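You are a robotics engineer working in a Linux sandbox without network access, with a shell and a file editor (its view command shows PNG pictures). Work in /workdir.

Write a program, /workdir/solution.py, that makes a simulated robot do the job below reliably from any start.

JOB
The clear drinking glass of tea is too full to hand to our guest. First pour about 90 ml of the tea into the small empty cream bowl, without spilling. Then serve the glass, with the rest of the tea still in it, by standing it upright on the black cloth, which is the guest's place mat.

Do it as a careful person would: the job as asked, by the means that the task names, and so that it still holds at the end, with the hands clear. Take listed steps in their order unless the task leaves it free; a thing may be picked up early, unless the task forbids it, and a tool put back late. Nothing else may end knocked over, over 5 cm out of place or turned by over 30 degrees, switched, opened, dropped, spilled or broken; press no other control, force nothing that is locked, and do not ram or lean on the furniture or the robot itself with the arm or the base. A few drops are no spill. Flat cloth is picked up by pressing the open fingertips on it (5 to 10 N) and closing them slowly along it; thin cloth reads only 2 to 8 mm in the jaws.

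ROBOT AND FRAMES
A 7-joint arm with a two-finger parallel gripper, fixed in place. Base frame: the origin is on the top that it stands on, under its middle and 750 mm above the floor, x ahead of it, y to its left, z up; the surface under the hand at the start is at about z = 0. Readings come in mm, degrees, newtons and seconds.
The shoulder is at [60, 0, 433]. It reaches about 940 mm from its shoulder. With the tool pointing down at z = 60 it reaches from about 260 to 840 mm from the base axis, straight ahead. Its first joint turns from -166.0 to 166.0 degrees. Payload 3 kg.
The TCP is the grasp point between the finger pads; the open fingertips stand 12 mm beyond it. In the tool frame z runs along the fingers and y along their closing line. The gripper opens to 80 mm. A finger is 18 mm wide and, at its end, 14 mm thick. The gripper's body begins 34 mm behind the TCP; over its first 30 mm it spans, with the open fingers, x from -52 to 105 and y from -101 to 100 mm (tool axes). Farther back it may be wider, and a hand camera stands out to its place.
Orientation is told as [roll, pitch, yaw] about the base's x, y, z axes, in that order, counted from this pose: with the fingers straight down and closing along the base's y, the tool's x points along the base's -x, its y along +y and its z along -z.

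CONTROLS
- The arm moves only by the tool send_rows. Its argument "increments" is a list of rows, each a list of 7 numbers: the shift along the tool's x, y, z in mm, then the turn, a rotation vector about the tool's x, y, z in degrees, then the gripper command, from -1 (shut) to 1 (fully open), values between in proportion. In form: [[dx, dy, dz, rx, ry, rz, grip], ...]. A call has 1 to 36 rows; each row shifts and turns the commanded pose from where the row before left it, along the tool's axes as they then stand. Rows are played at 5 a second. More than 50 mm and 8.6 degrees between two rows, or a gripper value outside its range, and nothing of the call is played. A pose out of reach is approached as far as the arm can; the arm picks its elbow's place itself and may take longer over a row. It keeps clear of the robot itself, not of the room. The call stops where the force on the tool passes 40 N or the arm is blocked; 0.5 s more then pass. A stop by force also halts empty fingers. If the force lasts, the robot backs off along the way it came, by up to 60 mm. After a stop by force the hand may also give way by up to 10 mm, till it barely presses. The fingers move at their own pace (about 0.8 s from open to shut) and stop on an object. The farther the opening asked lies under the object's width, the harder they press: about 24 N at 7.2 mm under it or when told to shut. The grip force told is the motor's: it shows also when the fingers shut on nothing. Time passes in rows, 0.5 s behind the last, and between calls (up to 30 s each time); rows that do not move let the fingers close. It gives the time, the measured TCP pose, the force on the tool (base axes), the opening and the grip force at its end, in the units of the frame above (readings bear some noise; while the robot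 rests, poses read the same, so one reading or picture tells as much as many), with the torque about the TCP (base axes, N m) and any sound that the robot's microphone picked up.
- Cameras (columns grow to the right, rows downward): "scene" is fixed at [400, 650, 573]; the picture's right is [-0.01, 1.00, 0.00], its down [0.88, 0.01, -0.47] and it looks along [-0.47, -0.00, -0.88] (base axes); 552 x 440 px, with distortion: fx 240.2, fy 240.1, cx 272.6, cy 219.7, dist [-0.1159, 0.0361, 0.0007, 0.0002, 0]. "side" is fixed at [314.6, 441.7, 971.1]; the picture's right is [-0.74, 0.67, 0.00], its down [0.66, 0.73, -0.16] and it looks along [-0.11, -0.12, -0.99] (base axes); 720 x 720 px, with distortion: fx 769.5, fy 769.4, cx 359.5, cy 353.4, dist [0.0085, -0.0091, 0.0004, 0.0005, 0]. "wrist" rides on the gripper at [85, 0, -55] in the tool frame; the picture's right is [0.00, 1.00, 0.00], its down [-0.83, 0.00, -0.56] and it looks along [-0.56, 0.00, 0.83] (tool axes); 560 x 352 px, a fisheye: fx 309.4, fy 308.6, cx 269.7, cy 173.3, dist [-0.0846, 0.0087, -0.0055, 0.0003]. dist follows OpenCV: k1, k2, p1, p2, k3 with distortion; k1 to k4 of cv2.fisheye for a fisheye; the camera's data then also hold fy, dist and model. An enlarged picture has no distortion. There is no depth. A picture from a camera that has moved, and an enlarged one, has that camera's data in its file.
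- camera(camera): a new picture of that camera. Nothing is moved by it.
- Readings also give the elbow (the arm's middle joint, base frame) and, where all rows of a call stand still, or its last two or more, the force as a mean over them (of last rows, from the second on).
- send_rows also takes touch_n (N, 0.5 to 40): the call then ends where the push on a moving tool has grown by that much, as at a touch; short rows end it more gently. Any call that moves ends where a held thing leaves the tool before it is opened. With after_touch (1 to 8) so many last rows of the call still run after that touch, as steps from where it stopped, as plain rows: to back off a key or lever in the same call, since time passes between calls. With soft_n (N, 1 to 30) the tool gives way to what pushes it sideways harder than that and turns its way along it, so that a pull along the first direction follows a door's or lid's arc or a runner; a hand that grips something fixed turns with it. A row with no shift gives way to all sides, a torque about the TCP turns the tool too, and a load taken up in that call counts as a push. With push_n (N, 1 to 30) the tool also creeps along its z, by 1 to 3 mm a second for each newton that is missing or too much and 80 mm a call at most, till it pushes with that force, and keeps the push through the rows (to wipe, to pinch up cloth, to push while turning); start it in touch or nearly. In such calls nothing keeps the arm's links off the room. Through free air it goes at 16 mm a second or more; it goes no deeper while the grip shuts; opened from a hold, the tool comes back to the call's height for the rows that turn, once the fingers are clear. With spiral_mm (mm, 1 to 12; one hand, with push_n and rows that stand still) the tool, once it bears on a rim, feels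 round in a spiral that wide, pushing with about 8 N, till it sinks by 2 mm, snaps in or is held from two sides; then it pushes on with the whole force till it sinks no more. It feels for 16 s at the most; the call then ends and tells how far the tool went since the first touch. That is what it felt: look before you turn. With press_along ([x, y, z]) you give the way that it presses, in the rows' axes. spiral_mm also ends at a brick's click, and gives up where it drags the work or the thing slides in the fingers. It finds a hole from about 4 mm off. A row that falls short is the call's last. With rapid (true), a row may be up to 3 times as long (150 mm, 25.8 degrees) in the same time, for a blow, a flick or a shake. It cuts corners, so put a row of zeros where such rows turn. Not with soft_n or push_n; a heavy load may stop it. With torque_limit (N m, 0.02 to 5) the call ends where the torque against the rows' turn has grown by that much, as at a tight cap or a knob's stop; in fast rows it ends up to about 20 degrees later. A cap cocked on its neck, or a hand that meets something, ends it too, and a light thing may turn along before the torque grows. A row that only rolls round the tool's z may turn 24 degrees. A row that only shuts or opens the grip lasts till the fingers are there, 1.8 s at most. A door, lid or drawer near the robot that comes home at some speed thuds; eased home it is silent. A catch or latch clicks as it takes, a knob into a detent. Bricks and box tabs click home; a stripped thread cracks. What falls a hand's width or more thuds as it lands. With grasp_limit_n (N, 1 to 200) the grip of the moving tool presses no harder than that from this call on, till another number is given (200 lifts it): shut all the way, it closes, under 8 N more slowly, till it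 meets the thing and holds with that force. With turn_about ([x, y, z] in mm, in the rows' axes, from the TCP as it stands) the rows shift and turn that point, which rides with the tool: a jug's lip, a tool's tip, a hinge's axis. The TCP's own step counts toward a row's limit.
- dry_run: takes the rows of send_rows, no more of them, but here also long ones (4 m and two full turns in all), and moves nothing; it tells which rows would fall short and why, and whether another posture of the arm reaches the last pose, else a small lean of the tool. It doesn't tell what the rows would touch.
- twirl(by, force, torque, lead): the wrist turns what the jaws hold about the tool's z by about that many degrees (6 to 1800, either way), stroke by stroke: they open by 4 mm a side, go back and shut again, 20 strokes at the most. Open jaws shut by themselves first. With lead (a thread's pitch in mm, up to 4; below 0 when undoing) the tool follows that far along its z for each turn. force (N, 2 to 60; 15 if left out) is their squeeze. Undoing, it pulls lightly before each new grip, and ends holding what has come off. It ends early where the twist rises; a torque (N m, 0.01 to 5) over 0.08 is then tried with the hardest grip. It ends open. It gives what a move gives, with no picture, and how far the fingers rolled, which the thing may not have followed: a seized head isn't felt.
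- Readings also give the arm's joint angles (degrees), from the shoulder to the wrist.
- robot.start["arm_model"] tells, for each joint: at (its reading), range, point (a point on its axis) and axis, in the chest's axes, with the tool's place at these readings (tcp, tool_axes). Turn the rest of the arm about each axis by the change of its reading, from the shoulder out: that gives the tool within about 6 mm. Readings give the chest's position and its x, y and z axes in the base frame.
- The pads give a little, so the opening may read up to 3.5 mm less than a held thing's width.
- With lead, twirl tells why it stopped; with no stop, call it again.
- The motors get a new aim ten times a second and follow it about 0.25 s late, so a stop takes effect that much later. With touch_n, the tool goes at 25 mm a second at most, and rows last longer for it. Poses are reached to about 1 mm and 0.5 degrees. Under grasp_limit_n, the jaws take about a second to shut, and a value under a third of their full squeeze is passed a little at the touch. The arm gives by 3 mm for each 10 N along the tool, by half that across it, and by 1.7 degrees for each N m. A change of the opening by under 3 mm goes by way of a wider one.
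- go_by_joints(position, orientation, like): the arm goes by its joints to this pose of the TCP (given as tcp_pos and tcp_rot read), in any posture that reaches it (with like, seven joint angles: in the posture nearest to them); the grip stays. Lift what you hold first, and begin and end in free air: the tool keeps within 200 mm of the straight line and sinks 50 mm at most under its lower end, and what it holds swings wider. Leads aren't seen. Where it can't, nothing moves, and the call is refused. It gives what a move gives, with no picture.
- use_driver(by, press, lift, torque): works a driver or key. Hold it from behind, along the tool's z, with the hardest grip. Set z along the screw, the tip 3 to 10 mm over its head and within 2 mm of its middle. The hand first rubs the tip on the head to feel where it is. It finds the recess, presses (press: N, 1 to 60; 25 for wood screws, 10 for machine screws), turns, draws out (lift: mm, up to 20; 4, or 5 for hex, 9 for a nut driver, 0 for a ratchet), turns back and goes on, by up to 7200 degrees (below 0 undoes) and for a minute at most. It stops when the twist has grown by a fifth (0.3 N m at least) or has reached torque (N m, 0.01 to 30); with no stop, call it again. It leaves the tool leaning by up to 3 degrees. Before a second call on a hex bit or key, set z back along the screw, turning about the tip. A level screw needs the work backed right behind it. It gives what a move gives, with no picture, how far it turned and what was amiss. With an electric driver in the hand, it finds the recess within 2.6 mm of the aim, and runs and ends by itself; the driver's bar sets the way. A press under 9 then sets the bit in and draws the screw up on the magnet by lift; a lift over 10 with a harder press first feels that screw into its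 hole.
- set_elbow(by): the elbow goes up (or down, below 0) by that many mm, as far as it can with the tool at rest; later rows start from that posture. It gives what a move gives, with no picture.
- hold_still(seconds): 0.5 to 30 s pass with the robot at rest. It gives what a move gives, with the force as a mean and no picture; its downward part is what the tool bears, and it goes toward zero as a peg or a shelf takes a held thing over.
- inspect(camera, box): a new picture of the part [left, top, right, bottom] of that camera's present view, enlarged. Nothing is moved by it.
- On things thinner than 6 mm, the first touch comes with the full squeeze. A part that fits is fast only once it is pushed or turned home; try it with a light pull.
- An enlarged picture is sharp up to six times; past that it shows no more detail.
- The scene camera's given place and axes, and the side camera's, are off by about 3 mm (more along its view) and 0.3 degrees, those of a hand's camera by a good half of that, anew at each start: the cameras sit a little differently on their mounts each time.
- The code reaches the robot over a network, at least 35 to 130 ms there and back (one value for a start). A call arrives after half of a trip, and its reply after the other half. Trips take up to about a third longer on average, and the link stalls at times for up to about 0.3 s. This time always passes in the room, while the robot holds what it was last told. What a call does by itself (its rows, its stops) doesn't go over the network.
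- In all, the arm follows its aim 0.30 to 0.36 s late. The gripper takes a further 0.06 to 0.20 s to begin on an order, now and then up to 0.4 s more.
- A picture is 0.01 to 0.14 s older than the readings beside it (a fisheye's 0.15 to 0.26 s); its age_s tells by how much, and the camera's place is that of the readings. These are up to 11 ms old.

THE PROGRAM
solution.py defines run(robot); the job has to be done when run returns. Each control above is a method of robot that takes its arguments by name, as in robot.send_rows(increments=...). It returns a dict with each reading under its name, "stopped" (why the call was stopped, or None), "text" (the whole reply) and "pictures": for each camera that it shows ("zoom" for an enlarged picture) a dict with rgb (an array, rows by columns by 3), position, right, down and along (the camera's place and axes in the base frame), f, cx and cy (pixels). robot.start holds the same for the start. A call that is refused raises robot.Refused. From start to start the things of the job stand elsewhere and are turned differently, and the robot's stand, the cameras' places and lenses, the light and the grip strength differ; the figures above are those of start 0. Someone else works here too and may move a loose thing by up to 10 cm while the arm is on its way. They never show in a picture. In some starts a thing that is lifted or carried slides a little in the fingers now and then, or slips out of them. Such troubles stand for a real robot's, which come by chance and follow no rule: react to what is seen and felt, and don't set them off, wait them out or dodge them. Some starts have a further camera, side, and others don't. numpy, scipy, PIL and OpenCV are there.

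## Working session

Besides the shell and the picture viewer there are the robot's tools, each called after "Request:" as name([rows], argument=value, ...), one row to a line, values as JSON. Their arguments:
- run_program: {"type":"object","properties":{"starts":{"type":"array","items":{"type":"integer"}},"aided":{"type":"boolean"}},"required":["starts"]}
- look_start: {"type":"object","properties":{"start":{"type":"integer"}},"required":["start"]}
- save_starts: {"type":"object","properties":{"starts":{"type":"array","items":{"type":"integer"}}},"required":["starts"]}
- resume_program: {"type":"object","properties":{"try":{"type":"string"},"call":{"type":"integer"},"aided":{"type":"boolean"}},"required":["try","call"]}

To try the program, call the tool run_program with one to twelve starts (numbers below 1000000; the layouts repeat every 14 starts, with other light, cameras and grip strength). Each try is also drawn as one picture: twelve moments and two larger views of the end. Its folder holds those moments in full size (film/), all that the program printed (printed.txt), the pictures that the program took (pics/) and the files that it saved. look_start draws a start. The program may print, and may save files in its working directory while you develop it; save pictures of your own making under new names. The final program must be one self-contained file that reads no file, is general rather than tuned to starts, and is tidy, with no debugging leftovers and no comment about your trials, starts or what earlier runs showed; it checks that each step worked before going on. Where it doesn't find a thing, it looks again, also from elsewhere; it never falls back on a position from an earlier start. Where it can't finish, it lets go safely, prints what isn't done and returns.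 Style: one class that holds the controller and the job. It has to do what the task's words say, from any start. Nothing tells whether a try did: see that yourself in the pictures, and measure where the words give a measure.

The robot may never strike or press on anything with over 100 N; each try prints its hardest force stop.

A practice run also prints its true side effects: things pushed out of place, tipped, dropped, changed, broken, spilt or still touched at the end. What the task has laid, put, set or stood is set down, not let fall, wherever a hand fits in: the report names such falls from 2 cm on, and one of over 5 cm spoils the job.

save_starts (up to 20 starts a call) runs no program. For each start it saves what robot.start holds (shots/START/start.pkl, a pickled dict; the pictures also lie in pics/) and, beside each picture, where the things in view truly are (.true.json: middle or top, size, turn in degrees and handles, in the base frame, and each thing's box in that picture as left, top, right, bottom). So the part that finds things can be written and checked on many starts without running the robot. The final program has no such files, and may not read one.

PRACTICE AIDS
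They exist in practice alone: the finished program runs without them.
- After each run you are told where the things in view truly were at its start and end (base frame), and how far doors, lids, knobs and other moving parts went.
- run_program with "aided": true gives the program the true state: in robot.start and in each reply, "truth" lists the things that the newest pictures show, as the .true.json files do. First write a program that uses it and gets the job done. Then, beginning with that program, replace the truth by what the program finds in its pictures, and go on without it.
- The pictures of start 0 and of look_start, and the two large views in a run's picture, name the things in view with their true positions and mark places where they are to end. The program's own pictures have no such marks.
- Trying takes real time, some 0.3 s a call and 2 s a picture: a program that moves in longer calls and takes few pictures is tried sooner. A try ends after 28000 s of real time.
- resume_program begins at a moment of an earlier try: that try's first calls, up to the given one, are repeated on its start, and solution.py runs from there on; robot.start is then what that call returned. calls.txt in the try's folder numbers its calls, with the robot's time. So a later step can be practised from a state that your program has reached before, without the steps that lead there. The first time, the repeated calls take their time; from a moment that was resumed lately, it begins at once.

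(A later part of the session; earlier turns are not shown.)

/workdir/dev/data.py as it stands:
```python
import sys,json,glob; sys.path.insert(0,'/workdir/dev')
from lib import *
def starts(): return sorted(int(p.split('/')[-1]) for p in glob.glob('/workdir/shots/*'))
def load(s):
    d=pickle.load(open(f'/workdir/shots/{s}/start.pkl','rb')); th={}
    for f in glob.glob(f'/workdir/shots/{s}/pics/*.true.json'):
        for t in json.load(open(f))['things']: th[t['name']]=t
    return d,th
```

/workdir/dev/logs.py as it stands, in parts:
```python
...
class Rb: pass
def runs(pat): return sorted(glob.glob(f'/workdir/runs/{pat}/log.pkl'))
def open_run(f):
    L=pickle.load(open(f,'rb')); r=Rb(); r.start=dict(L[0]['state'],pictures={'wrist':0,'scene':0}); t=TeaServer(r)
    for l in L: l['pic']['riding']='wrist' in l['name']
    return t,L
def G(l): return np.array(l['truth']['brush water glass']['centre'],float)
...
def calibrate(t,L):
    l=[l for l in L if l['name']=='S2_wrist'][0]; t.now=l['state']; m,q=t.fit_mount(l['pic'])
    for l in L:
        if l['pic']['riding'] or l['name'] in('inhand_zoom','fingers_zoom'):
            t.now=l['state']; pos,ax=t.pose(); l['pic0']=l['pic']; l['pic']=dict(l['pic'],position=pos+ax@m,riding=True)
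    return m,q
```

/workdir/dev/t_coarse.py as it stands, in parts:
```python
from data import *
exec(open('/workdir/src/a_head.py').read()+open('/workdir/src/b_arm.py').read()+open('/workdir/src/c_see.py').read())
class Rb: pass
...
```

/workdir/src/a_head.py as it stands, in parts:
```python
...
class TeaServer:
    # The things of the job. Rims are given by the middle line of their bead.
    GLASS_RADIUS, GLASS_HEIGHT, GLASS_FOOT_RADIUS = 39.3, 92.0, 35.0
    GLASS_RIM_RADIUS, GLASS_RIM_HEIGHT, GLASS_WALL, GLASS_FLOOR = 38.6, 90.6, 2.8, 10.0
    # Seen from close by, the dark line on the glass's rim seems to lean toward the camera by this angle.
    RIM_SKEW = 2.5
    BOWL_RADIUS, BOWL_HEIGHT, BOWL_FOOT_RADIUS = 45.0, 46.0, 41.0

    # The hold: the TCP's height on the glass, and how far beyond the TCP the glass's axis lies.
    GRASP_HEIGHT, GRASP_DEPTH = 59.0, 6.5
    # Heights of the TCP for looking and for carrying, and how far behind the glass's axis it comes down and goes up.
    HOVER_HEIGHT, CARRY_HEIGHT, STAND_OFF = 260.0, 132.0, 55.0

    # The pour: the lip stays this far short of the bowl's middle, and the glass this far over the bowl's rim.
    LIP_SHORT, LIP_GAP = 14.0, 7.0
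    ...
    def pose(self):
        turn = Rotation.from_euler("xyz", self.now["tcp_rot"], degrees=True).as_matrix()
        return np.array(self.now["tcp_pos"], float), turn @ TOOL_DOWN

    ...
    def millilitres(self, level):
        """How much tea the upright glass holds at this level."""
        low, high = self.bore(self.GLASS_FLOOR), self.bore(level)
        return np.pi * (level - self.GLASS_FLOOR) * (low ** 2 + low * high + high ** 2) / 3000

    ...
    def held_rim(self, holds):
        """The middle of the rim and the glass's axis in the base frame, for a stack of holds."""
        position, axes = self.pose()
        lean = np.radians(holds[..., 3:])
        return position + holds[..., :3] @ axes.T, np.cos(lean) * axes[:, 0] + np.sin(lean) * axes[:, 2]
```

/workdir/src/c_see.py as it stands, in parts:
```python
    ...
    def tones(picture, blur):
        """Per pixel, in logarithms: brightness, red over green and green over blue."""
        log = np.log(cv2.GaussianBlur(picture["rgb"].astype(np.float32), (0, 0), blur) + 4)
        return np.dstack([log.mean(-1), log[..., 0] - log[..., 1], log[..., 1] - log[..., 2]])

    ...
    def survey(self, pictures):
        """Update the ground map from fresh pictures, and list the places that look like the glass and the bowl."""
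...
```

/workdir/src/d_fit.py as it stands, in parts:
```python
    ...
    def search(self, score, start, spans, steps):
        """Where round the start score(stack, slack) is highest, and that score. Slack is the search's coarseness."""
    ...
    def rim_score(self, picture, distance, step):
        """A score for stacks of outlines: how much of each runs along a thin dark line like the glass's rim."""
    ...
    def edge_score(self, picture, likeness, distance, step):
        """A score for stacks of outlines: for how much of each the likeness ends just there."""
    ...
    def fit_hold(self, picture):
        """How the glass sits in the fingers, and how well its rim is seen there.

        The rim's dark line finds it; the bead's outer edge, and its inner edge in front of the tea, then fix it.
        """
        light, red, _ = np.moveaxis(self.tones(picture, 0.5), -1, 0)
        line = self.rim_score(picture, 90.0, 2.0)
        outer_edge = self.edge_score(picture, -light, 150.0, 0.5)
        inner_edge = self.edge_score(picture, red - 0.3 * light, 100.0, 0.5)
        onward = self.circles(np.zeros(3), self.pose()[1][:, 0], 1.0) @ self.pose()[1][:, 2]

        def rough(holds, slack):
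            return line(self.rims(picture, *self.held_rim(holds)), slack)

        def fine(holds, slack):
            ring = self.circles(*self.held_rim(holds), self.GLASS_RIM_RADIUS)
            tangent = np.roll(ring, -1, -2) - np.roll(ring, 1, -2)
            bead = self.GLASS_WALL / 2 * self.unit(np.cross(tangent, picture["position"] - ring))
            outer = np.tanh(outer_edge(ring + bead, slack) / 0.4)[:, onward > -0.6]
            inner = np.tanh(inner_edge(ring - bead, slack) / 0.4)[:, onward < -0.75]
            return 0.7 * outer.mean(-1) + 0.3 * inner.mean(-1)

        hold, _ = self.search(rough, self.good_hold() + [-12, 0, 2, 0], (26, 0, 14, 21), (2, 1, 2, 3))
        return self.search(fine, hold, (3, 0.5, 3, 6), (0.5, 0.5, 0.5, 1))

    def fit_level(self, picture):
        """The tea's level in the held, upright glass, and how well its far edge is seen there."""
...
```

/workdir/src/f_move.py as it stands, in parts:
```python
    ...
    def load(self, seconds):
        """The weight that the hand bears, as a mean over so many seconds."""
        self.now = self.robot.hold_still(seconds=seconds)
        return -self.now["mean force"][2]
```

```bash
cd /workdir && cat src/e_plan.py src/f_move.py dev/job1.py dev/logrobot.py dev/logs.py
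```

```text
    # ------------------------------------------------------------------ planning

    def clutter_distance(self):
        """For each cell of the map, the distance to things other than the glass, the bowl and the cloth."""
        clutter = self.ground != self.WOOD
        cloth = self.cloth()
        if cloth is not None:
            clutter &= ~cv2.dilate(cloth.astype(np.uint8), self.disc(10)).astype(bool)
        for place in (self.glass, self.bowl):
            clutter &= np.linalg.norm(self.cells - place[:2], axis=-1) > 75
        clutter = cv2.morphologyEx(clutter.astype(np.uint8), cv2.MORPH_OPEN, self.disc(10))
        return ndimage.distance_transform_edt(clutter == 0) * self.CELL

    def on_map(self, layer, places):
        index = np.rint((places[..., :2] - self.cells[0, 0]) / self.CELL).astype(int).clip(0, len(layer) - 1)
        return layer[index[..., 0], index[..., 1]]

    def trouble(self, joints, clutter):
        """A cost for postures near the joints' ends, the robot's own body and the things on the desk."""
        centres, radii = self.balls(joints)

        def gap_to_column(distance, top):
            return (np.hypot(np.maximum(distance, 0), np.maximum(centres[..., 2] - top, 0)) - radii).min(-1)

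        def gap_to_round(place, radius, top):
            return gap_to_column(np.linalg.norm(centres[..., :2] - place[:2], axis=-1) - radius, top)

        def near(gap, wanted):
            return np.maximum(1 - gap / wanted, 0) ** 2

        plate = (np.linalg.norm(centres - centres.clip(*self.PLATE), axis=-1) - radii).min(-1)
        fixed = np.min([plate, gap_to_round(np.array(self.POST), self.POST[2], 2000),
                        gap_to_round(self.shoulder, 85, self.shoulder[2])], axis=0)
        bowl = gap_to_round(self.bowl, self.BOWL_RADIUS, self.BOWL_HEIGHT)
        margin = np.minimum(joints - self.joint_range[:, 0], self.joint_range[:, 1] - joints)
        return (8 * near(fixed, 45) + 8 * near(bowl, 25) + 3 * near(gap_to_column(self.on_map(clutter, centres), 60), 20)
                + 2 * near(margin, 16).sum(-1) + self.BARRED * ((fixed < 0) | (bowl < 0)))

    def rehearse(self, joints, stances, clutter):
        """Follow a stack of paths in the arm's model: the postures on the way, and each path's worst cost."""
        postures, worst = [], np.zeros(len(joints))
        for stance in stances:
            joints, miss = self.solve(joints, stance[:, :3], self.facing(stance[:, 3], stance[:, 4]), 6)
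            worst = np.maximum(worst, self.trouble(joints, clutter) + 0.5 * miss + self.BARRED * (miss > 3))
            postures.append(joints)
        return np.array(postures), worst

    def through(self, *stances, steps=4):
        shares = np.arange(1, steps + 1) / steps
        return np.concatenate([self.between(first, last, shares) for first, last in zip(stances, stances[1:])])

    def beside(self, place, heading, back, height, dip=0.0):
        """The stance with the TCP this far behind the axis of a glass at that place."""
        return self.stance(self.at_height(place, height) - back * self.ahead(heading), heading, dip)

    def aloft(self, place, heading):
        """The stance for looking down at a glass from free air."""
        return self.beside(place, heading, 140.0, self.HOVER_HEIGHT, 25.0)

    def pouring(self, heading, tilt, back=0.0, lift=0.0, hold=None):
        """The stance that holds the glass at this tilt with its lip low over the bowl, or that far back and up."""
        centre, lean = hold or self.hold
        heading, tilt = np.broadcast_arrays(np.asarray(heading, float), np.asarray(tilt, float))
        axes = self.facing(heading, tilt - lean)
        lip = centre + self.GLASS_RADIUS * np.array([-np.sin(np.radians(lean)), 0, np.cos(np.radians(lean))])
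        slope = np.radians(tilt) + np.arctan((self.GLASS_RADIUS - self.GLASS_FOOT_RADIUS) / self.GLASS_HEIGHT)
        over_rim = self.BOWL_HEIGHT + self.LIP_GAP + (self.BOWL_RADIUS - self.LIP_SHORT) / np.tan(slope)
        height = np.minimum(over_rim, self.BOWL_HEIGHT + self.LIP_GAP + self.GLASS_HEIGHT * np.cos(slope)) + lift
        place = self.at_height(self.bowl, height) - (self.LIP_SHORT + back) * self.ahead(heading)
        return self.stance(place - axes @ lip, heading, tilt - lean)

    def over_bowl(self, heading):
        """The stance for looking at the bowl past the glass's lip, high enough to pass over the bowl."""
        return self.pouring(heading, self.LOOK_TILT, back=45, lift=38)

    def plan_grasp(self, postures, clutter):
        """For each start posture its best way to the glass: cost, heading, posture aloft and posture when lifted."""
        swings = np.arange(-75, 76, 5.0)
        joints = np.repeat(postures, len(swings), axis=0)
        heading = self.bearing(self.glass) + np.tile(swings, len(postures))
        aloft = self.aloft(self.glass, heading)
        joints, _ = self.solve(joints, aloft[:, :3], self.facing(heading, aloft[:, 4]), 30)
        stops = [self.beside(self.glass, heading, back, height) for back, height in (
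            (self.STAND_OFF, self.CARRY_HEIGHT), (self.STAND_OFF, self.GRASP_HEIGHT),
            (self.GRASP_DEPTH, self.GRASP_HEIGHT), (self.GRASP_DEPTH, self.CARRY_HEIGHT))]
        path, cost = self.rehearse(joints, self.through(aloft, *stops, steps=2), clutter)
        cost += 0.3 * (np.abs(np.tile(swings, len(postures))) / 60) ** 2
        best = cost.reshape(len(postures), -1).argmin(1) + np.arange(len(postures)) * len(swings)
        return [(cost[i], heading[i], joints[i], path[-1, i]) for i in best]

    def plan_pour(self, joints, start, clutter):
        """The best heading for the pour: cost, heading and the posture afterwards."""
        swings = np.arange(-90, 91, 5.0)
        heading = self.bearing(self.bowl) + swings
        way = np.concatenate([self.through(start, self.over_bowl(heading), steps=10),
                              self.through(self.over_bowl(heading), self.pouring(heading, self.LOOK_TILT), steps=2)])
        there, cost = self.rehearse(np.tile(joints, (len(swings), 1)), way, clutter)
        tilts = np.arange(self.LOOK_TILT, 75, 6.0)
        tipping, tip_cost = self.rehearse(there[-1], [self.pouring(heading, tilt) for tilt in tilts], clutter)
        pace = np.abs(np.diff(tipping, axis=0)).max(axis=(0, 2)) / 6.0
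        foot = self.on_map(clutter, self.bowl[:2] - 90 * self.ahead(heading)[:, :2])
        cost += tip_cost + 6 * np.maximum(pace - 1.6, 0) ** 2 + 3 * (foot < 45) + 0.3 * (swings / 60) ** 2
        best = cost.argmin()
        return cost[best], heading[best], there[-3, best]

    def plan_serving(self, joints, start, clutter):
        """The best spot on the cloth and heading for standing the glass down: cost, spot and heading."""
        cloth = self.cloth()
        if cloth is None:
            raise Unfinished("the black cloth is not to be seen")
        free = cloth & (np.linalg.norm(self.cells - self.bowl[:2], axis=-1) > self.BOWL_RADIUS)
        room = ndimage.distance_transform_edt(free) * self.CELL
        middle = np.array(cv2.minAreaRect(self.cells[cloth].astype(np.float32))[0])
        spots = self.cells[::4, ::4][room[::4, ::4] >= min(75, room.max() - 15)]
        spots = spots[np.argsort(np.linalg.norm(spots - middle, axis=-1))[:20]]
        swings = np.tile(np.arange(-80, 81, 10.0), len(spots))
        spots = np.repeat(spots, len(swings) // len(spots), axis=0)
        heading = self.bearing(spots) + swings
        stops = [self.beside(spots, heading, back, height) for back, height in (
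            (self.GRASP_DEPTH, self.CARRY_HEIGHT), (self.GRASP_DEPTH, self.GRASP_HEIGHT),
            (self.STAND_OFF, self.GRASP_HEIGHT), (self.STAND_OFF, self.HOVER_HEIGHT))]
        way = np.concatenate([self.through(start, stops[0], steps=8), self.through(*stops, steps=2)])
        _, cost = self.rehearse(np.tile(joints, (len(spots), 1)), way, clutter)
        cost += 0.5 * (np.linalg.norm(spots - middle, axis=-1) / 50) ** 2 + 0.3 * (swings / 60) ** 2
        best = cost.argmin()
        return cost[best], spots[best], heading[best]

    def plan_posture(self):
        """The posture, with the wrist turned over, and the heading from which the whole job goes best."""
        clutter = self.clutter_distance()
        bearing = self.bearing(self.glass)
        seeds = np.array([[bearing - 0.8 * elbow, 45, elbow, 115, wrist, 70, 0]
                          for wrist in (-140, 140) for elbow in (-40, -20, 0, 20, 40)], float)
        plans = []
        for cost, heading, aloft, lifted in self.plan_grasp(seeds, clutter):
            if cost < self.BARRED:
                start = self.beside(self.glass, heading, self.GRASP_DEPTH, self.CARRY_HEIGHT)
                pour_cost, pour_heading, poured = self.plan_pour(lifted, start, clutter)
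                serve_cost = self.plan_serving(poured, self.over_bowl(pour_heading), clutter)[0]
                plans.append((cost + pour_cost + serve_cost, heading, aloft))
        if not plans:
            raise Unfinished("the hand cannot get round the glass where it stands")
        return min(plans, key=lambda plan: plan[0])[1:]

    # ------------------------------------------------------------------ moving

    def play(self, stances, **options):
        """Send the tool through the stances, one to a row. Tells why the call was stopped, if it was."""
        position, axes = self.aim
        rows = []
        for stance in stances:
            turned = self.facing(stance[3], stance[4])
            twist = Rotation.from_matrix(axes.T @ turned).as_rotvec(degrees=True)
            rows.append([float(value) for value in (*(stance[:3] - position) @ axes, *twist, self.grip)])
            position, axes = stance[:3], turned
        self.now = self.robot.send_rows(increments=rows, **options)
        self.aim = (position, axes)
        if self.now["stopped"]:
            self.aim = self.pose()
        return self.now["stopped"]

    def glide(self, goal, speed=150.0, **options):
        """Go to a stance, starting and ending gently. Tells why the move was stopped, if it was."""
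        start = self.aimed()
        steps = np.diff(self.between(start, goal, np.linspace(0, 1, 9)), axis=0)
        length = np.linalg.norm(steps[:, :3], axis=-1).sum()
        angle = np.linalg.norm(steps[:, 3:], axis=-1).sum()
        count = max(2, int(np.ceil(7.5 * max(length / speed, angle / 30.0))))
        legs = int(np.ceil(count / 36))
        shares = np.linspace(0, 1, int(np.ceil(count / legs)) + 1)[1:]
        for leg in range(legs):
            stopped = self.play(self.between(start, goal, (leg + shares ** 2 * (3 - 2 * shares)) / legs), **options)
            if stopped:
                return stopped
        return None

    def swing_to(self, stance, posture):
        """Go by the joints, through free air, to a stance in the posture nearest to the given one."""
        with warnings.catch_warnings():
            warnings.simplefilter("ignore")
            turn = Rotation.from_matrix(self.facing(stance[3], stance[4]) @ TOOL_DOWN).as_euler("xyz", degrees=True)
        self.now = self.robot.go_by_joints(position=stance[:3].tolist(), orientation=turn.tolist(),
                                           like=[float(angle) for angle in posture])
        self.aim = self.pose()
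        if self.now["stopped"]:
            raise Unfinished(f"the arm was stopped on its way ({self.now['stopped']})")

    def set_grip(self, grip):
        self.grip = grip
        self.play([self.aimed()])

    def load(self, seconds):
        """The weight that the hand bears, as a mean over so many seconds."""
        self.now = self.robot.hold_still(seconds=seconds)
        return -self.now["mean force"][2]

class Dev(TeaServer):
    def tr(s,k): return np.array(s.robot.truth[k]['centre'],float)
    def zoom(s,cam,pic,pts):
        uv=s.project(pic,pts)
        if not s.inside(pic,uv).mean()>0.3: return
        uv=uv[uv[:,0]>-5000]; H,W=pic['rgb'].shape[:2]
        s.robot.inspect(camera=cam,box=[int(v) for v in (*np.clip(uv.min(0),0,[W,H]),*np.clip(uv.max(0)+1,0,[W,H]))])
    def ring(s,c,r,z): return s.at_height(c[:2]+r*s.ahead(np.arange(0,360,10.))[:,:2],z)
    def shot(s,tag,cams=('wrist',),zoom=''):
        s.robot.tag=tag; P={}
        for c in cams:
            if c not in s.cameras: continue
            s.robot.tag=tag; P[c]=p=s.robot.camera(camera=c)['pictures'][c]
            if 'g' in zoom:
                g=s.tr('brush water glass'); s.robot.tag=f'{tag}_{c}_g'; s.zoom(c,p,np.vstack([s.ring(g,60,g[2]+46),s.ring(g,50,g[2]-46)]))
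            if 'b' in zoom:
                b=s.tr('brush bowl'); s.robot.tag=f'{tag}_{c}_b'; s.zoom(c,p,np.vstack([s.ring(b,70,46),s.ring(b,50,0)]))
        s.robot.tag=tag
        g=s.robot.truth['brush water glass']; pos,ax=s.pose()
        print('   ',tag,'glass',g['centre'],g['tilt'],'in tool',np.round((np.array(g['centre'])-pos)@ax,1),'bowl',s.tr('brush bowl'))
        return P
    def job(s):
        s.survey(s.now['pictures'])
        s.glass=s.tr('brush water glass')[:2]; s.bowl=s.tr('brush bowl')[:2]
        be=s.bearing((s.glass+s.bowl)/2)
        s.swing_to(s.stance(s.at_height(s.shoulder+400*s.ahead(be),400),be+180,90),[be,0,0,130,0,50,0])
        s.survey(s.shot('S1',('wrist','scene','side'),'gb'))
        for k in range(3):
            if s.go(): return
            s.shot('D1',('wrist','scene')); s.held=None
            a=s.aimed(); s.glide(s.stance(s.at_height(a[:3]-40*s.ahead(a[3]),260),a[3],25)); s.set_grip(1); s.shot('D2',('wrist','scene','side'),'g')
            if s.robot.truth['brush water glass']['tilt']>5: return
    def go(s):
        for k in range(3):
            s.glass=s.tr('brush water glass')[:2]; s.bowl=s.tr('brush bowl')[:2]
            h,q=s.plan_posture(); print('plan',h-s.bearing(s.glass),np.round(q))
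            s.swing_to(s.aloft(s.glass,h),q); s.shot('S2',zoom='g')
            moved=lambda: np.linalg.norm(s.tr('brush water glass')[:2]-s.glass)>3 or np.linalg.norm(s.tr('brush bowl')[:2]-s.bowl)>3
            if moved(): continue
            s.glide(s.beside(s.glass,h,s.STAND_OFF,s.CARRY_HEIGHT)); s.shot('S3',('wrist','scene'))
            if not moved():
                s.glide(s.beside(s.glass,h,s.STAND_OFF,s.GRASP_HEIGHT),80); s.shot('S4',('wrist','scene'))
            if not moved(): break
            s.glide(s.beside(s.glass,h,s.STAND_OFF+20,s.HOVER_HEIGHT))
        s.glide(s.beside(s.glass,h,30,s.GRASP_HEIGHT),50); s.shot('S5',zoom='g')
        s.robot.tag='fingers'; s.robot.inspect(camera='wrist',box=[95,215,455,335])
        s.glide(s.beside(s.glass,h,s.GRASP_DEPTH,s.GRASP_HEIGHT),25,touch_n=3); s.shot('S6')
        s.set_grip(-1); s.shot('S7')
        s.held=s.hold[0]
        if s.glide(s.beside(s.glass,h,s.GRASP_DEPTH,s.CARRY_HEIGHT),50): return
        print('load',s.load(10)); P=s.shot('S8',('wrist','scene','side'))
        s.robot.tag='inhand'; s.robot.inspect(camera='wrist',box=[100,100,450,352])
        s.survey(P); s.bowl=s.tr('brush bowl')[:2]; cl=s.clutter_distance()
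        c,h,_=s.plan_pour(s.joints(),s.aimed(),cl); print('pour plan',c,h-s.bearing(s.bowl))
        if s.glide(s.over_bowl(h)): return
        s.shot('P2',('wrist','scene','side'),'b')
        if np.linalg.norm(s.tr('brush bowl')[:2]-s.bowl)<3:
            s.glide(s.pouring(h,s.LOOK_TILT,lift=8),60); s.shot('P3',('wrist','scene'),'b'); s.glide(s.over_bowl(h),60)
        s.bowl=s.tr('brush bowl')[:2]
        c,sp,h=s.plan_serving(s.joints(),s.aimed(),cl); print('serve plan',c,h-s.bearing(sp),sp)
        if s.glide(s.beside(sp,h,s.GRASP_DEPTH,s.CARRY_HEIGHT)): return
        s.shot('C1',('wrist','scene','side'))
        s.glide(s.beside(sp,h,s.GRASP_DEPTH,s.GRASP_HEIGHT+18),80)
        s.glide(s.beside(sp,h,s.GRASP_DEPTH,s.GRASP_HEIGHT-6),12,touch_n=2.5); print('load',s.load(1)); s.shot('C2')
        s.set_grip(1); s.held=None; s.shot('C3')
        z=s.aimed()[2]
        s.glide(s.beside(sp,h,s.STAND_OFF,z),40); s.shot('C4')
        s.glide(s.beside(sp,h,s.STAND_OFF,s.HOVER_HEIGHT)); s.shot('C5',('wrist','scene'),'g'); return True
def run(robot):
    r=LogRobot(robot)
    try: Dev(r).job()
    finally: r.dump()
import pickle, time, sys
class LogRobot:
    "dev wrapper: prints each call, keeps pictures and truth"
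    def __init__(s,robot):
        s.r=robot; s.start=robot.start; s.Refused=robot.Refused; s.t0=time.time(); s.log=[]; s.last=robot.start; s.truth={}; s.tag='start'; s.n=0; s.seen={}
        s.take(robot.start)
    def take(s,r):
        for t in r.get('truth') or []:
            old=s.truth.get(t['name'])
            if old and 'centre' in t and 'glass' not in t['name'] and np.abs(np.array(old['centre'])-t['centre']).max()>2: print('   MOVED',t['name'],old['centre'],t['centre'])
            s.truth[t['name']]=t
        for k,p in (r.get('pictures') or {}).items():
            s.log.append(dict(name=f'{s.tag}_{k}',call=s.n,pic=p,state={a:b for a,b in s.last.items() if a not in('pictures','truth')},truth={k:v for k,v in s.truth.items() if k.startswith(('brush','work'))}))
    def dump(s): pickle.dump(s.log,open('log.pkl','wb'))
    def __getattr__(s,name):
        def f(**kw):
            s.n+=1
            try: r=getattr(s.r,name)(**kw)
            except s.r.Refused as e: print('   REFUSED',name,e); raise
            if 'tcp_pos' in r:
                s.last=r
                extra=[l for l in r['text'].split('\n') if l and not l.startswith('stopped') and l.split(':')[0] not in('t','tcp_pos','tcp_rot','wrist_force','moment','width','grip_force','joint angles','elbow','chest position','chest axes','mean force',"joints allow a turn about the tool's z of")]
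                print(f"[{s.n} {time.time()-s.t0:.0f}s] {s.tag} {name[:5]}{len(kw.get('increments',[])) or ''} t{r['t']}",(r['stopped'] or '')[:60],np.round(r['tcp_pos'],1).tolist(),'q',np.round(r['joint angles']).astype(int).tolist(),'F',r.get('mean force') or r['wrist_force'],'w',r['width'],r['grip_force'],extra or '')
            s.take(r); return r
        return f
from data import *
exec(''.join(open(f).read() for f in sorted(glob.glob('/workdir/src/[a-f]*.py'))))
np.set_printoptions(precision=1,suppress=True,linewidth=200)
class Rb: pass
def runs(pat): return sorted(glob.glob(f'/workdir/runs/{pat}/log.pkl'))
def open_run(f):
    L=pickle.load(open(f,'rb')); r=Rb(); r.start=dict(L[0]['state'],pictures={'wrist':0,'scene':0}); t=TeaServer(r)
    for l in L: l['pic']['riding']='wrist' in l['name']
    return t,L
def G(l): return np.array(l['truth']['brush water glass']['centre'],float)
def B(l): return np.array(l['truth']['brush bowl']['centre'],float)
def calibrate(t,L):
    l=[l for l in L if l['name']=='S2_wrist'][0]; t.now=l['state']; m,q=t.fit_mount(l['pic'])
    for l in L:
        if l['pic']['riding'] or l['name'] in('inhand_zoom','fingers_zoom'):
            t.now=l['state']; pos,ax=t.pose(); l['pic0']=l['pic']; l['pic']=dict(l['pic'],position=pos+ax@m,riding=True)
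    return m,q
```

```bash
cd /workdir && cat dev/t_hold3.py && cat dev/data.py && cat dev/p5.py | head -80 && cat dev/mont.py && cat dev/t_fit.py
```

```text
from logs import *
st,S=pickle.load(open('holds.pkl','rb')); r=Rb(); r.start=st; t=TeaServer(r); self=t
def fit(picture,hold,D,T,bead0,wl,blur):
    light, red, _ = np.moveaxis(self.tones(picture, blur), -1, 0)
    line = self.rim_score(picture, 90.0, 2.0)
    outer_edge = self.edge_score(picture, -light, D, 0.5)
    inner_edge = self.edge_score(picture, red - 0.3 * light, 100.0, 0.5)
    onward = self.circles(np.zeros(3), self.pose()[1][:, 0], 1.0) @ self.pose()[1][:, 2]
    def fine(holds, slack):
        ring = self.circles(*self.held_rim(holds), self.GLASS_RIM_RADIUS)
        tangent = np.roll(ring, -1, -2) - np.roll(ring, 1, -2)
        bead = bead0 * self.unit(np.cross(tangent, picture["position"] - ring))
        outer = np.tanh(outer_edge(ring + bead, slack) / T)[:, onward > -0.6]
        inner = np.tanh(inner_edge(ring - bead, slack) / 0.4)[:, onward < -0.75]
        return 0.7 * outer.mean(-1) + 0.3 * inner.mean(-1)+(wl*line(self.rims(picture, *self.held_rim(holds)), slack) if wl else 0)
    return self.search(fine, hold, (2, 0, 2, 5), (0.5, 0.5, 0.5, 1))
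for par in((280,.2,1.4,0,.3),(280,.2,1.0,0,.3),(200,.25,1.0,0,.3),(280,.2,1.0,0.5,.3)):
    E=[]
    for s in S:
        t.now=s['state']; pos,ax=t.pose(); p=s['pic']; h,q=fit(p,s['hold'],*par); rim,a=t.held_rim(h); e=(rim-44.6*a-s['truth'])@ax
        f=t.unit(np.cross(UP,ax[:,1])); tl=np.degrees(np.arctan2(a@f,a[2])); t.hold=h
        E.append([tl-(s['tilt'] if s['name'][0]=='P' or h[3]>0 else -s['tilt']),e[0],e[2],q])
    E=np.array(E); print(par,'lean',np.round(np.percentile(E[:,0],[0,5,25,50,75,95,100]),1),'x',E[:,1].mean().round(2),E[:,1].std().round(2),'z',E[:,2].mean().round(2),E[:,2].std().round(2),'q',E[:,3].min().round(2),E[:,3].mean().round(2))
import sys,json,glob; sys.path.insert(0,'/workdir/dev')
from lib import *
def starts(): return sorted(int(p.split('/')[-1]) for p in glob.glob('/workdir/shots/*'))
def load(s):
    d=pickle.load(open(f'/workdir/shots/{s}/start.pkl','rb')); th={}
    for f in glob.glob(f'/workdir/shots/{s}/pics/*.true.json'):
        for t in json.load(open(f))['things']: th[t['name']]=t
    return d,th
def run(robot):
    import os; print(os.getcwd())
    c=Ctl(robot); s=robot.start; c.grip=-1
    b=np.array([300.,393,0]); up=np.array([0,0,1.])
    az=np.degrees(np.arctan2(b[1],b[0]-60)); yaw=az+20; h=level(yaw)[:,2]
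    lip=np.array([35.2,0,45.2])
    def at(t,z,s=12): R=level(yaw,t); return b-s*h+z*up-R@lip,R
    def zl(t,s=12): return 46+7+(45-s)/np.tan(np.radians(t+2.6))
    c.cmd=at(33,46+8+33/np.tan(np.radians(35.6)))
    side=robot.camera(camera='side')['pictures']['side']; scene=robot.camera(camera='scene')['pictures']['scene']
    S=14
    ts=[37,45.5,54,62.5,69,69,69,60.5,52,43.5,35,30]
    c.play([at(t,zl(t,S),S) for t in ts],'pour'); c.shot('after')
    p,R=at(0,190); c.move(p+level(yaw)[:,1]*130,R,'back',v=25,w=4); c.shot('back0')
    for k in range(3): c.note(robot.hold_still(seconds=10),'hold')
    B=np.vstack([ring(b,110,0),ring(b,50,50)])
    c.keep(f'bscene',c.zoom('scene',scene,B)); c.keep(f'bside',c.zoom('side',side,B))
import sys,pickle,cv2,numpy as np
run=sys.argv[1]; L=pickle.load(open(run+'/log.pkl','rb'))
names=sys.argv[2].split(',') if len(sys.argv)>2 and sys.argv[2]!='all' else [l['name'] for l in L]
H=int(sys.argv[3]) if len(sys.argv)>3 else 400
Wmax=int(sys.argv[4]) if len(sys.argv)>4 else 1700
rows=[[]];w=0
for l in L:
    if not any(l['name']==n or (n.endswith('*') and l['name'].startswith(n[:-1])) for n in names): continue
    im=l['pic']['rgb'][...,::-1]; k=H/im.shape[0]; im=cv2.resize(im,None,fx=k,fy=k,interpolation=cv2.INTER_AREA if k<1 else cv2.INTER_CUBIC)
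    im=(255*(im/255.)**0.75).astype(np.uint8)
    cv2.putText(im,l['name'],(4,16),0,0.5,(0,255,255),1)
    if w+im.shape[1]>Wmax: rows.append([]);w=0
    rows[-1].append(im[:H]);w+=im.shape[1]
rows=[np.hstack(r) for r in rows]; W=max(r.shape[1] for r in rows)
cv2.imwrite('dev/m.png',np.vstack([np.pad(r,((0,0),(0,W-r.shape[1]),(0,0))) for r in rows]))
from logs import *
import collections
rng=np.random.default_rng(0); R=collections.defaultdict(list)
for f in runs('01[12]*'):
    if 'start111' in f or 'start2/' in f: continue
    t,L=open_run(f); m,q=calibrate(t,L)
    for l in L:
        n=l['name']; t.now=l['state']; pos,ax=t.pose(); t0=time.process_time(); p=l['pic']
        if n in('S7_wrist','S8_wrist','P2_wrist','P3_wrist','C1_wrist','C2_wrist'):
            h,sc=t.fit_hold(p); t.hold=h; t.holding=True; rim,a=t.held_rim(h); e=(rim-44.6*a-G(l))@ax
            R['hold '+n].append([sc,e[0],e[1],e[2],np.degrees(np.arccos(a[2]))-l["truth"]["brush water glass"]["tilt"],time.process_time()-t0])
            if n[0]!='P': lv,sc=t.fit_level(p); R['level '+n].append([sc,lv,t.millilitres(lv)])
        if n=='C3_wrist': t.holding=False
        if n.endswith('_g_zoom') or n in('S3_wrist','S4_wrist','S5_wrist','S6_wrist','C4_wrist'):
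            vis=t.in_sight(p,t.circles(t.at_height(G(l),90.),UP,38.)).mean()
            if vis>0.6:
                span=25 if 'zoom' in n and 'S5' not in n else 6
                x,sc=t.fit_glass(p,G(l)[:2]+rng.uniform(-.4,.4,2)*span,span); u=t.unit(t.at_height(G(l)-p['position'],0)); e=np.r_[x[:2]-G(l)[:2],0]
                R['glass '+n].append([sc,e@u,np.cross(u,e)[2],x[2],time.process_time()-t0])
        if n.endswith('_b_zoom') or n in('P2_wrist','P3_wrist'):
            vis=t.in_sight(p,t.bowl_outline(p,B(l))).mean()
            if vis>0.15:
                t0=time.process_time(); x,sc=t.fit_bowl(p,B(l)[:2]+rng.uniform(-10,10,2),25); u=t.unit(t.at_height(B(l)-p['position'],0)); e=np.r_[x[:2]-B(l)[:2],0]
                R['bowl '+n].append([sc,e@u,np.cross(u,e)[2],vis,time.process_time()-t0])
np.set_printoptions(precision=2)
for k in sorted(R):
    a=np.array(R[k]); print(f'{k:28s}{len(a):3d}',' | '.join(f'{c.mean():.2f} [{c.min():.2f},{c.max():.2f}]' for c in a.T))
```

View /workdir/runs/012_start104/film.png

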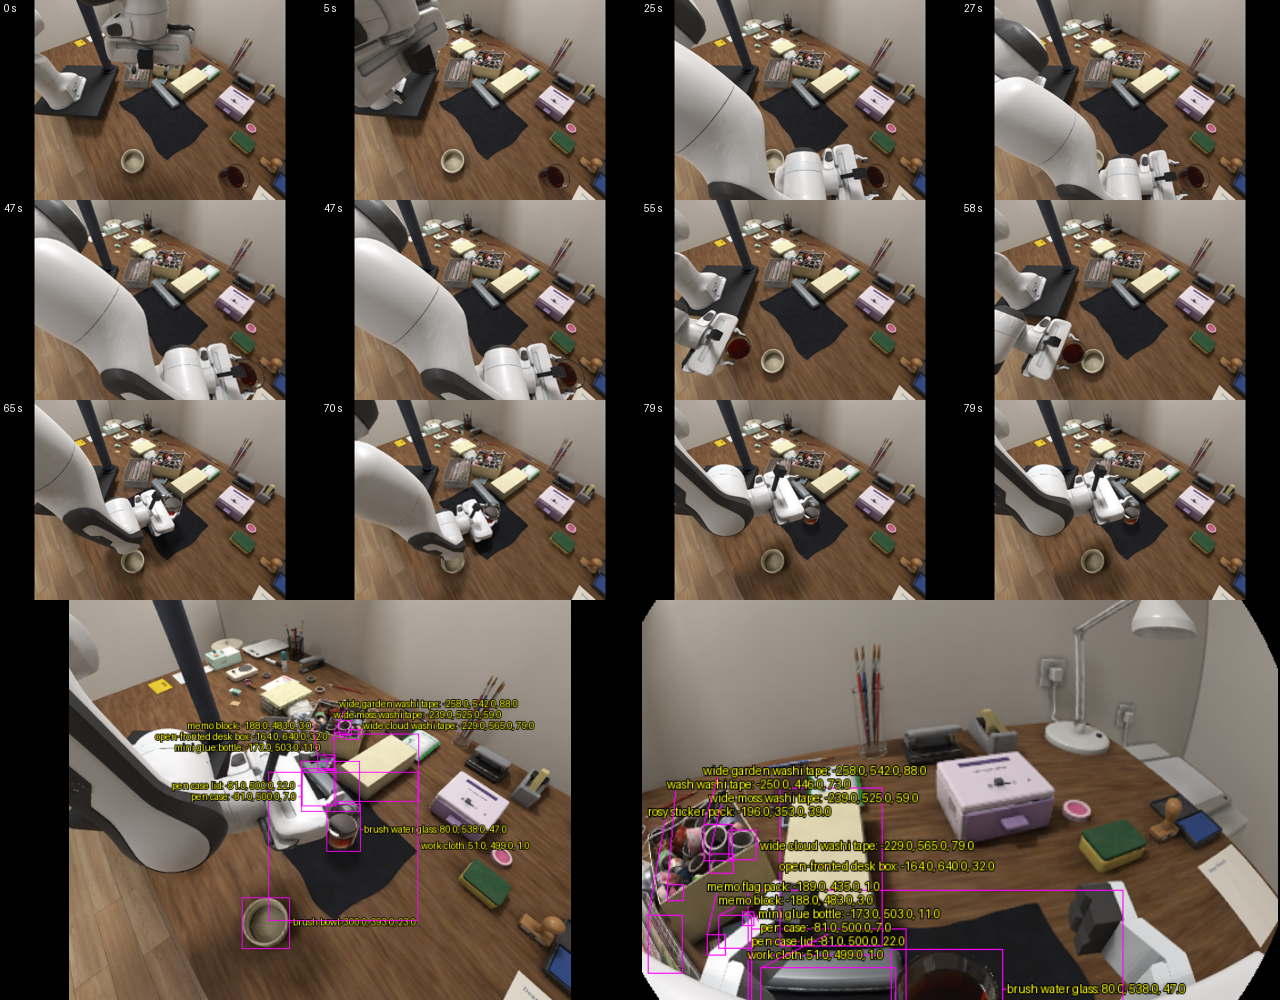

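```bash
cd /workdir && python - <<'E'
import re
s=open('src/d_fit.py').read()
s=s.replace('''light, red, _ = np.moveaxis(self.tones(picture, 0.5), -1, 0)
        line = self.rim_score(picture, 90.0, 2.0)
        outer_edge = self.edge_score(picture, -light, 150.0, 0.5)''','''light, red, _ = np.moveaxis(self.tones(picture, 0.3), -1, 0)
        line = self.rim_score(picture, 90.0, 2.0)
        outer_edge = self.edge_score(picture, -light, 280.0, 0.5)''')
s=s.replace('bead = self.GLASS_WALL / 2 * self.unit','bead = self.BEAD_RADIUS * self.unit')
s=s.replace('np.tanh(outer_edge(ring + bead, slack) / 0.4)','np.tanh(outer_edge(ring + bead, slack) / 0.2)')
s=s.replace('''        return self.search(fine, hold, (3, 0.5, 3, 6), (0.5, 0.5, 0.5, 1))
''','''        hold, quality = self.search(fine, hold, (3, 0.5, 3, 6), (0.5, 0.5, 0.5, 1))
        return hold + [0, 0, 0, self.BEAD_SKEW], quality
''')
open('src/d_fit.py','w').write(s)
s=open('src/a_head.py').read()
s=s.replace('''    # Seen from close by, the dark line on the glass's rim seems to lean toward the camera by this angle.
    RIM_SKEW = 2.5
''','''    # Seen from close by, the rim's dark line and the edges of its bead seem to lean toward the camera by these angles.
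    RIM_SKEW, BEAD_SKEW, BEAD_RADIUS = 2.5, 1.1, 1.0
''')
open('src/a_head.py','w').write(s)
E
cd dev && cat > t_hints.py <<'E'
from logs import *
for s in starts():
    d,th=load(s); r=Rb(); r.start=d; t=TeaServer(r)
    P={k:dict(v,riding=k=='wrist') for k,v in d['pictures'].items()}
    h=t.survey(P); out=f'{s:4d} '
    for k,n in(('glass','brush water glass'),('bowl','brush bowl')):
        if n not in th: out+=f'| {k} no truth'; continue
        c=np.array(th[n]['centre'][:2])
        tr=[(cam[:2],round(float(sc),2),int(np.linalg.norm(p-c))) for sc,p,cam in h[k] if np.linalg.norm(p-c)<35]
        fa=[(cam[:2],round(float(sc),2)) for sc,p,cam in h[k] if np.linalg.norm(p-c)>=35][:2]
        out+=f'| {k[0]} '+' '.join(f'{a}{b}/{c}' for a,b,c in tr)+' F '+' '.join(f'{a}{b}' for a,b in fa)+' '
    print(out)
E
python t_hints.py
```

```text
   0 | g si0.94/5 sc0.9/7 wr0.63/17 F sc0.31 sc0.29 | b wr0.95/21 si0.91/7 sc0.81/6 F si0.87 sc0.73 
   1 | g sc0.98/3 si0.97/14 wr0.53/17 F sc0.31 wr0.29 | b wr0.97/1 si0.96/8 sc0.84/8 F sc0.82 si0.68 
   2 | g si0.98/2 sc0.96/2 F sc0.4 sc0.37 | b si0.92/2 wr0.81/12 sc0.52/7 F sc0.69 si0.68 
   3 | g si0.98/6 sc0.94/10 wr0.79/26 F sc0.43 sc0.29 | b wr0.97/5 si0.96/5 sc0.94/12 F sc0.64 sc0.61 
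   4 | g si0.98/2 sc0.98/5 wr0.8/15 F sc0.41 sc0.34 | b wr0.98/4 si0.96/1 sc0.88/7 F si0.69 sc0.67 
   5 | g si0.98/7 sc0.96/7 F sc0.56 sc0.31 | b si0.97/5 wr0.91/10 sc0.79/5 F sc0.73 sc0.7 
   6 | g si0.99/3 sc0.96/6 wr0.77/8 F sc0.33 sc0.32 | b wr0.97/5 sc0.95/3 si0.83/10 F sc0.8 sc0.62 
   7 | g si0.97/3 sc0.96/6 F sc0.52 wr0.34 | b si0.96/1 sc0.9/6 wr0.8/7 F wr0.81 si0.74 
   8 | g sc0.99/5 si0.93/15 F sc0.41 sc0.37 | b si0.97/6 wr0.92/5 sc0.81/6 F sc0.9 wr0.83 
   9 | g sc0.98/5 si0.97/4 F si0.39 sc0.38 | b sc0.92/9 si0.92/7 wr0.55/11 F si0.66 wr0.66 
  10 | g sc0.95/6 si0.91/7 wr0.77/10 F sc0.34 sc0.33 | b si0.93/6 wr0.62/2 sc0.57/10 F sc0.75 sc0.58 
  11 | g sc0.98/9 si0.94/9 F wr0.24 sc0.23 | b si0.98/4 wr0.9/3 sc0.89/8 F sc0.94 si0.86 
  12 | g si0.98/3 sc0.93/4 wr0.68/17 F sc0.46 sc0.43 | b wr0.97/3 si0.9/4 sc0.77/3 F si0.81 sc0.79 
  13 | g si0.98/5 F sc0.75 wr0.69 | b sc0.99/4 wr0.98/3 si0.87/4 F si0.72 si0.54 
  14 | g sc0.98/11 si0.96/9 F wr0.53 wr0.28 | b si0.97/7 sc0.89/11 wr0.64/34 wr0.6/20 F wr0.82 wr0.74 
  15 | g sc0.95/12 si0.94/12 wr0.78/2 F sc0.27 sc0.25 | b sc0.98/5 si0.97/5 wr0.94/5 F sc0.84 sc0.66 
  16 | g si0.96/8 sc0.95/12 F wr0.78 sc0.27 | b si0.99/2 sc0.96/2 wr0.92/2 F si0.88 sc0.69 
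  17 | g sc0.96/6 si0.96/4 F sc0.44 si0.29 | b si0.9/2 sc0.89/12 wr0.68/15 F sc0.71 sc0.68 
  18 | g si0.98/2 sc0.97/13 wr0.86/12 F sc0.38 si0.35 | b sc0.97/10 si0.92/1 wr0.7/19 F sc0.94 si0.78 
  19 | g sc0.96/6 si0.94/9 F si0.3 sc0.27 | b sc0.97/1 si0.91/10 wr0.87/8 F si0.61 wr0.49 
  20 | g si0.98/6 sc0.96/14 F wr0.59 sc0.46 | b wr0.99/3 si0.91/5 sc0.87/5 F sc0.64 si0.5 
  21 | g si0.97/6 sc0.95/14 wr0.87/5 F sc0.26 sc0.26 | b sc0.97/5 wr0.96/6 si0.52/23 F sc0.85 sc0.67 
  22 | g si0.98/4 sc0.97/9 wr0.82/9 F si0.36 sc0.25 | b wr0.99/4 sc0.96/5 si0.83/6 F sc0.96 si0.88 
  23 | g si0.96/10 sc0.95/4 F sc0.38 si0.31 | b si0.89/3 sc0.81/8 wr0.71/25 F sc0.7 wr0.66 
  24 | g si0.95/6 sc0.93/3 F sc0.44 si0.29 | b wr0.96/6 si0.96/6 sc0.93/6 F si0.61 sc0.6 
  25 | g sc0.97/5 si0.95/4 F sc0.38 sc0.29 | b si0.98/2 sc0.78/7 wr0.67/13 F wr0.65 sc0.63 
  26 | g si0.97/2 sc0.95/8 wr0.64/17 F si0.28 si0.26 | b sc0.79/8 si0.68/9 wr0.62/11 F wr0.53 si0.52 
  27 | g si0.9/10 sc0.78/5 F wr0.57 sc0.43 | b sc0.99/7 si0.99/2 F sc0.72 wr0.65 
  28 | g si0.93/5 sc0.57/3 wr0.56/23 F wr0.34 sc0.32 | b si0.95/6 wr0.85/4 sc0.66/7 F wr0.79 si0.67 
  29 | g si0.98/7 sc0.92/12 wr0.78/16 F sc0.42 sc0.28 | b sc0.94/8 wr0.92/3 F sc0.64 sc0.62 
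  30 | g sc0.98/8 si0.97/5 F wr0.53 sc0.42 | b si0.94/6 wr0.9/12 sc0.76/3 F wr0.76 si0.7 
  31 | g si0.97/3 sc0.9/10 F sc0.49 sc0.27 | b si0.92/2 sc0.87/12 wr0.53/22 F si0.84 sc0.65 
  32 | g sc0.99/3 si0.98/5 F wr0.58 sc0.39 | b si0.82/11 wr0.79/10 sc0.67/12 F si0.73 sc0.64 
  33 | g sc0.96/10 si0.95/7 wr0.75/15 F sc0.31 sc0.26 | b wr0.99/5 si0.99/2 sc0.97/5 F sc0.63 wr0.53 
  34 | g si0.97/14 sc0.97/6 F wr0.39 wr0.28 | b si0.91/8 wr0.72/5 sc0.61/9 F si0.85 si0.78 
  35 | g sc0.94/10 si0.94/10 wr0.83/30 F sc0.34 sc0.26 | b si0.98/0 sc0.96/5 wr0.95/5 F si0.81 sc0.52 
  36 | g si0.99/1 sc0.97/4 wr0.75/22 F sc0.38 sc0.37 | b wr0.77/3 si0.68/9 sc0.58/11 F si0.92 si0.77 
  37 | g si0.97/10 sc0.97/10 wr0.47/15 F wr0.29 sc0.26 | b si0.97/4 sc0.9/4 wr0.87/5 F sc0.9 si0.76 
  38 | g sc0.97/4 si0.91/7 F wr0.51 sc0.42 | b si0.97/3 sc0.91/7 wr0.78/4 F sc0.68 sc0.64 
  39 | g si0.98/4 sc0.95/7 wr0.79/16 F sc0.33 si0.28 | b wr0.99/4 sc0.97/3 si0.92/3 F sc0.68 sc0.64 
  40 | g si0.97/12 sc0.95/8 wr0.69/25 F sc0.38 sc0.37 | b si0.69/7 sc0.59/7 wr0.55/2 F sc0.62 sc0.58 
  41 | g si0.99/2 sc0.64/19 F wr0.51 sc0.42 | b sc0.99/4 si0.88/4 F wr0.79 si0.69 
  42 | g si0.98/8 sc0.97/6 wr0.78/8 F sc0.44 sc0.41 | b si0.91/7 wr0.86/4 sc0.69/7 F si0.78 wr0.74 
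  43 | g sc0.98/3 si0.98/9 wr0.58/24 F sc0.45 sc0.4 | b wr0.99/10 si0.95/1 sc0.84/9 F si0.77 sc0.67 
  44 | g sc0.99/2 si0.98/5 F wr0.33 si0.29 | b wr0.97/8 sc0.88/3 si0.86/4 F wr0.62 wr0.61 
  45 | g si0.97/9 sc0.97/15 wr0.8/10 F sc0.23 sc0.21 | b wr0.99/1 sc0.98/8 si0.96/6 F si0.67 si0.65 
  46 | g sc0.97/5 si0.94/5 wr0.69/12 F sc0.49 sc0.33 | b wr0.99/1 si0.98/4 sc0.82/5 F sc0.94 sc0.69 
  47 | g sc0.97/6 si0.92/15 F sc0.42 sc0.31 | b si0.95/7 sc0.91/12 F sc0.9 sc0.71 
  48 | g si0.98/4 sc0.96/6 F wr0.68 sc0.4 | b wr0.79/12 si0.72/5 sc0.66/8 F si0.82 si0.56 
  49 | g si0.94/5 sc0.93/1 wr0.51/21 F sc0.49 sc0.31 | b wr0.99/6 si0.97/5 sc0.83/6 F sc0.65 sc0.62 
  50 | g sc0.98/1 si0.9/14 F si0.28 si0.25 | b si0.99/3 sc0.87/2 wr0.75/8 F sc0.83 si0.69 
  51 | g si0.98/5 sc0.97/6 wr0.78/16 F si0.24 sc0.22 | b wr0.93/6 sc0.9/5 si0.86/5 F sc0.66 sc0.62 
  52 | g si0.96/6 sc0.93/6 F sc0.4 sc0.26 | b si0.97/6 wr0.93/6 sc0.92/6 F si0.84 si0.76 
  53 | g si0.95/17 sc0.93/4 F wr0.79 sc0.41 | b wr0.99/7 si0.99/8 sc0.86/3 F sc0.92 sc0.67 
  54 | g si0.96/7 sc0.94/7 F sc0.43 sc0.28 | b si0.96/6 sc0.94/6 wr0.94/6 F wr0.86 sc0.79 
  55 | g si0.98/7 F wr0.75 sc0.74 | b sc0.99/8 wr0.98/4 si0.93/4 F si0.64 sc0.61 
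  68 | g si0.98/7 sc0.92/3 F wr0.7 sc0.47 | b wr0.78/4 si0.76/11 sc0.71/2 F sc0.7 si0.52 
  69 | g si0.92/12 sc0.77/5 wr0.66/25 F sc0.39 sc0.3 | b sc0.94/16 si0.85/13 wr0.8/5 F si0.77 si0.7 
  83 | g si0.97/5 sc0.81/10 F wr0.77 sc0.45 | b wr0.99/4 si0.98/4 sc0.85/2 F si0.63 wr0.52 
  97 | g si0.97/5 sc0.8/5 F sc0.43 wr0.28 | b sc0.99/2 si0.91/7 wr0.9/9 F si0.67 sc0.61 
```

```bash
cd /workdir/dev && cat > t_hold4.py <<'E'
from logs import *
import collections
R=collections.defaultdict(list)
for f in runs('01[12]*'):
    t,L=open_run(f); m,q=calibrate(t,L)
    for l in L:
        n=l['name']; t.now=l['state']; pos,ax=t.pose(); t0=time.process_time(); p=l['pic']
        if n in('S7_wrist','S8_wrist','P2_wrist','P3_wrist','C1_wrist','C2_wrist','D1_wrist'):
            h,sc=t.fit_hold(p); t.hold=h; t.holding=True; rim,a=t.held_rim(h); e=(rim-44.6*a-G(l))@ax
            row=[sc,e[0],e[1],e[2],np.degrees(np.arccos(a[2]))-l["truth"]["brush water glass"]["tilt"],time.process_time()-t0]
            if 'start111' in f or 'start2/' in f: print(f[-20:],n,h,np.round(row,2),l['state']['width'])
            else: R['hold '+n].append(row)
            if n[0]!='P' and 'start111' not in f and 'start2/' not in f: lv,sc=t.fit_level(p); R['level '+n].append([sc,lv,t.millilitres(lv)])
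np.set_printoptions(precision=2)
for k in sorted(R):
    a=np.array(R[k]); print(f'{k:28s}{len(a):3d}',' | '.join(f'{c.mean():.2f} [{c.min():.2f},{c.max():.2f}]' for c in a.T))
E
sed -i '1a import time' t_hold4.py; python t_hold4.py
```

```text
s/011_start2/log.pkl S7_wrist [32.8 -0.1  7.4  0.2] [ 0.9  1.  -0.5 -0.1  0.4  1.4] 77.0
s/011_start2/log.pkl S8_wrist [43.   2.2 23.4 25.8] [ 0.4 88.5  7.  -4.  25.9  1.1] 0.0
s/011_start2/log.pkl P2_wrist [  6.5   1.5  -6.8 -10. ] [   0.1  -80.1  222.9 -271.9   18.2    1. ] 0.0
s/011_start2/log.pkl P3_wrist [-3.8  2.5 -6.6  5.6] [   0.1 -104.6  224.7 -224.2   33.6    1. ] 0.0
s/011_start2/log.pkl C1_wrist [ -0.1  -2.2 -12.7   8.7] [   0.1   40.7  -78.5 -241.     8.6    1. ] 0.0
s/011_start2/log.pkl C2_wrist [ -6.1  -0.5 -10.3   1.2] [   0.1  -43.8  -77.3 -233.5    1.2    1. ] 0.0
012_start111/log.pkl S7_wrist [32.2  0.2  8.3  0.4] [0.8 0.8 0.4 0.2 0.5 1.5] 77.1
012_start111/log.pkl S8_wrist [-2.4  0.2  8.3 -0.8] [ 0.6 -0.3 -0.7  1.1 -0.2  1.5] 79.8
012_start111/log.pkl P2_wrist [ 3.4 -0.2 19.3 -9.2] [  0.7 -13.2  -1.6 -20.6 -10.2   1.4] 79.8
012_start111/log.pkl C1_wrist [ -5.3  -0.3  10.1 -26.8] [ 0.7 -1.  -1.6  4.6  4.5  1.4] 79.8
012_start111/log.pkl C2_wrist [ -6.7  -0.2  30.5 -17.5] [  0.4 -28.2  -0.5  -6.8  17.4   1.4] 0.1
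hold C1_wrist                13 0.74 [0.56,0.91] | 0.43 [-0.58,1.18] | 0.38 [-0.57,0.93] | 0.63 [-0.41,2.93] | 0.12 [-1.04,1.14] | 1.28 [1.03,1.52]
hold C2_wrist                13 0.65 [0.43,0.89] | -2.20 [-33.82,1.60] | 0.20 [-0.73,0.87] | 0.23 [-1.56,2.73] | 0.90 [-0.93,3.75] | 1.33 [1.12,1.72]
hold P2_wrist                13 0.90 [0.80,0.96] | 0.93 [0.49,1.49] | -0.07 [-0.90,0.86] | 0.14 [-0.98,1.75] | -0.13 [-0.77,0.59] | 1.37 [1.00,1.68]
hold P3_wrist                13 0.87 [0.74,0.94] | 0.87 [0.36,1.22] | 0.25 [-0.50,1.05] | 0.15 [-0.74,1.33] | -0.27 [-1.01,0.53] | 1.34 [1.01,1.56]
hold S7_wrist                13 0.83 [0.61,0.96] | 0.85 [0.32,1.52] | 0.11 [-0.49,0.72] | 0.24 [-1.38,1.59] | 0.52 [0.12,1.00] | 1.36 [1.04,1.60]
hold S8_wrist                13 0.89 [0.75,0.96] | 0.78 [0.18,1.58] | -0.01 [-0.66,0.72] | 0.32 [-0.45,1.23] | 0.37 [-0.15,0.78] | 1.38 [1.00,1.67]
level C1_wrist               13 0.48 [0.24,0.68] | 61.31 [59.05,62.92] | 184.95 [176.25,191.21]
level C2_wrist               13 0.44 [0.16,0.66] | 58.75 [16.86,64.37] | 175.86 [23.23,196.83]
level S7_wrist               13 0.55 [0.46,0.73] | 62.51 [61.83,63.05] | 189.59 [186.95,191.70]
level S8_wrist               13 0.67 [0.51,0.90] | 62.25 [60.49,63.00] | 188.59 [181.79,191.50]
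```

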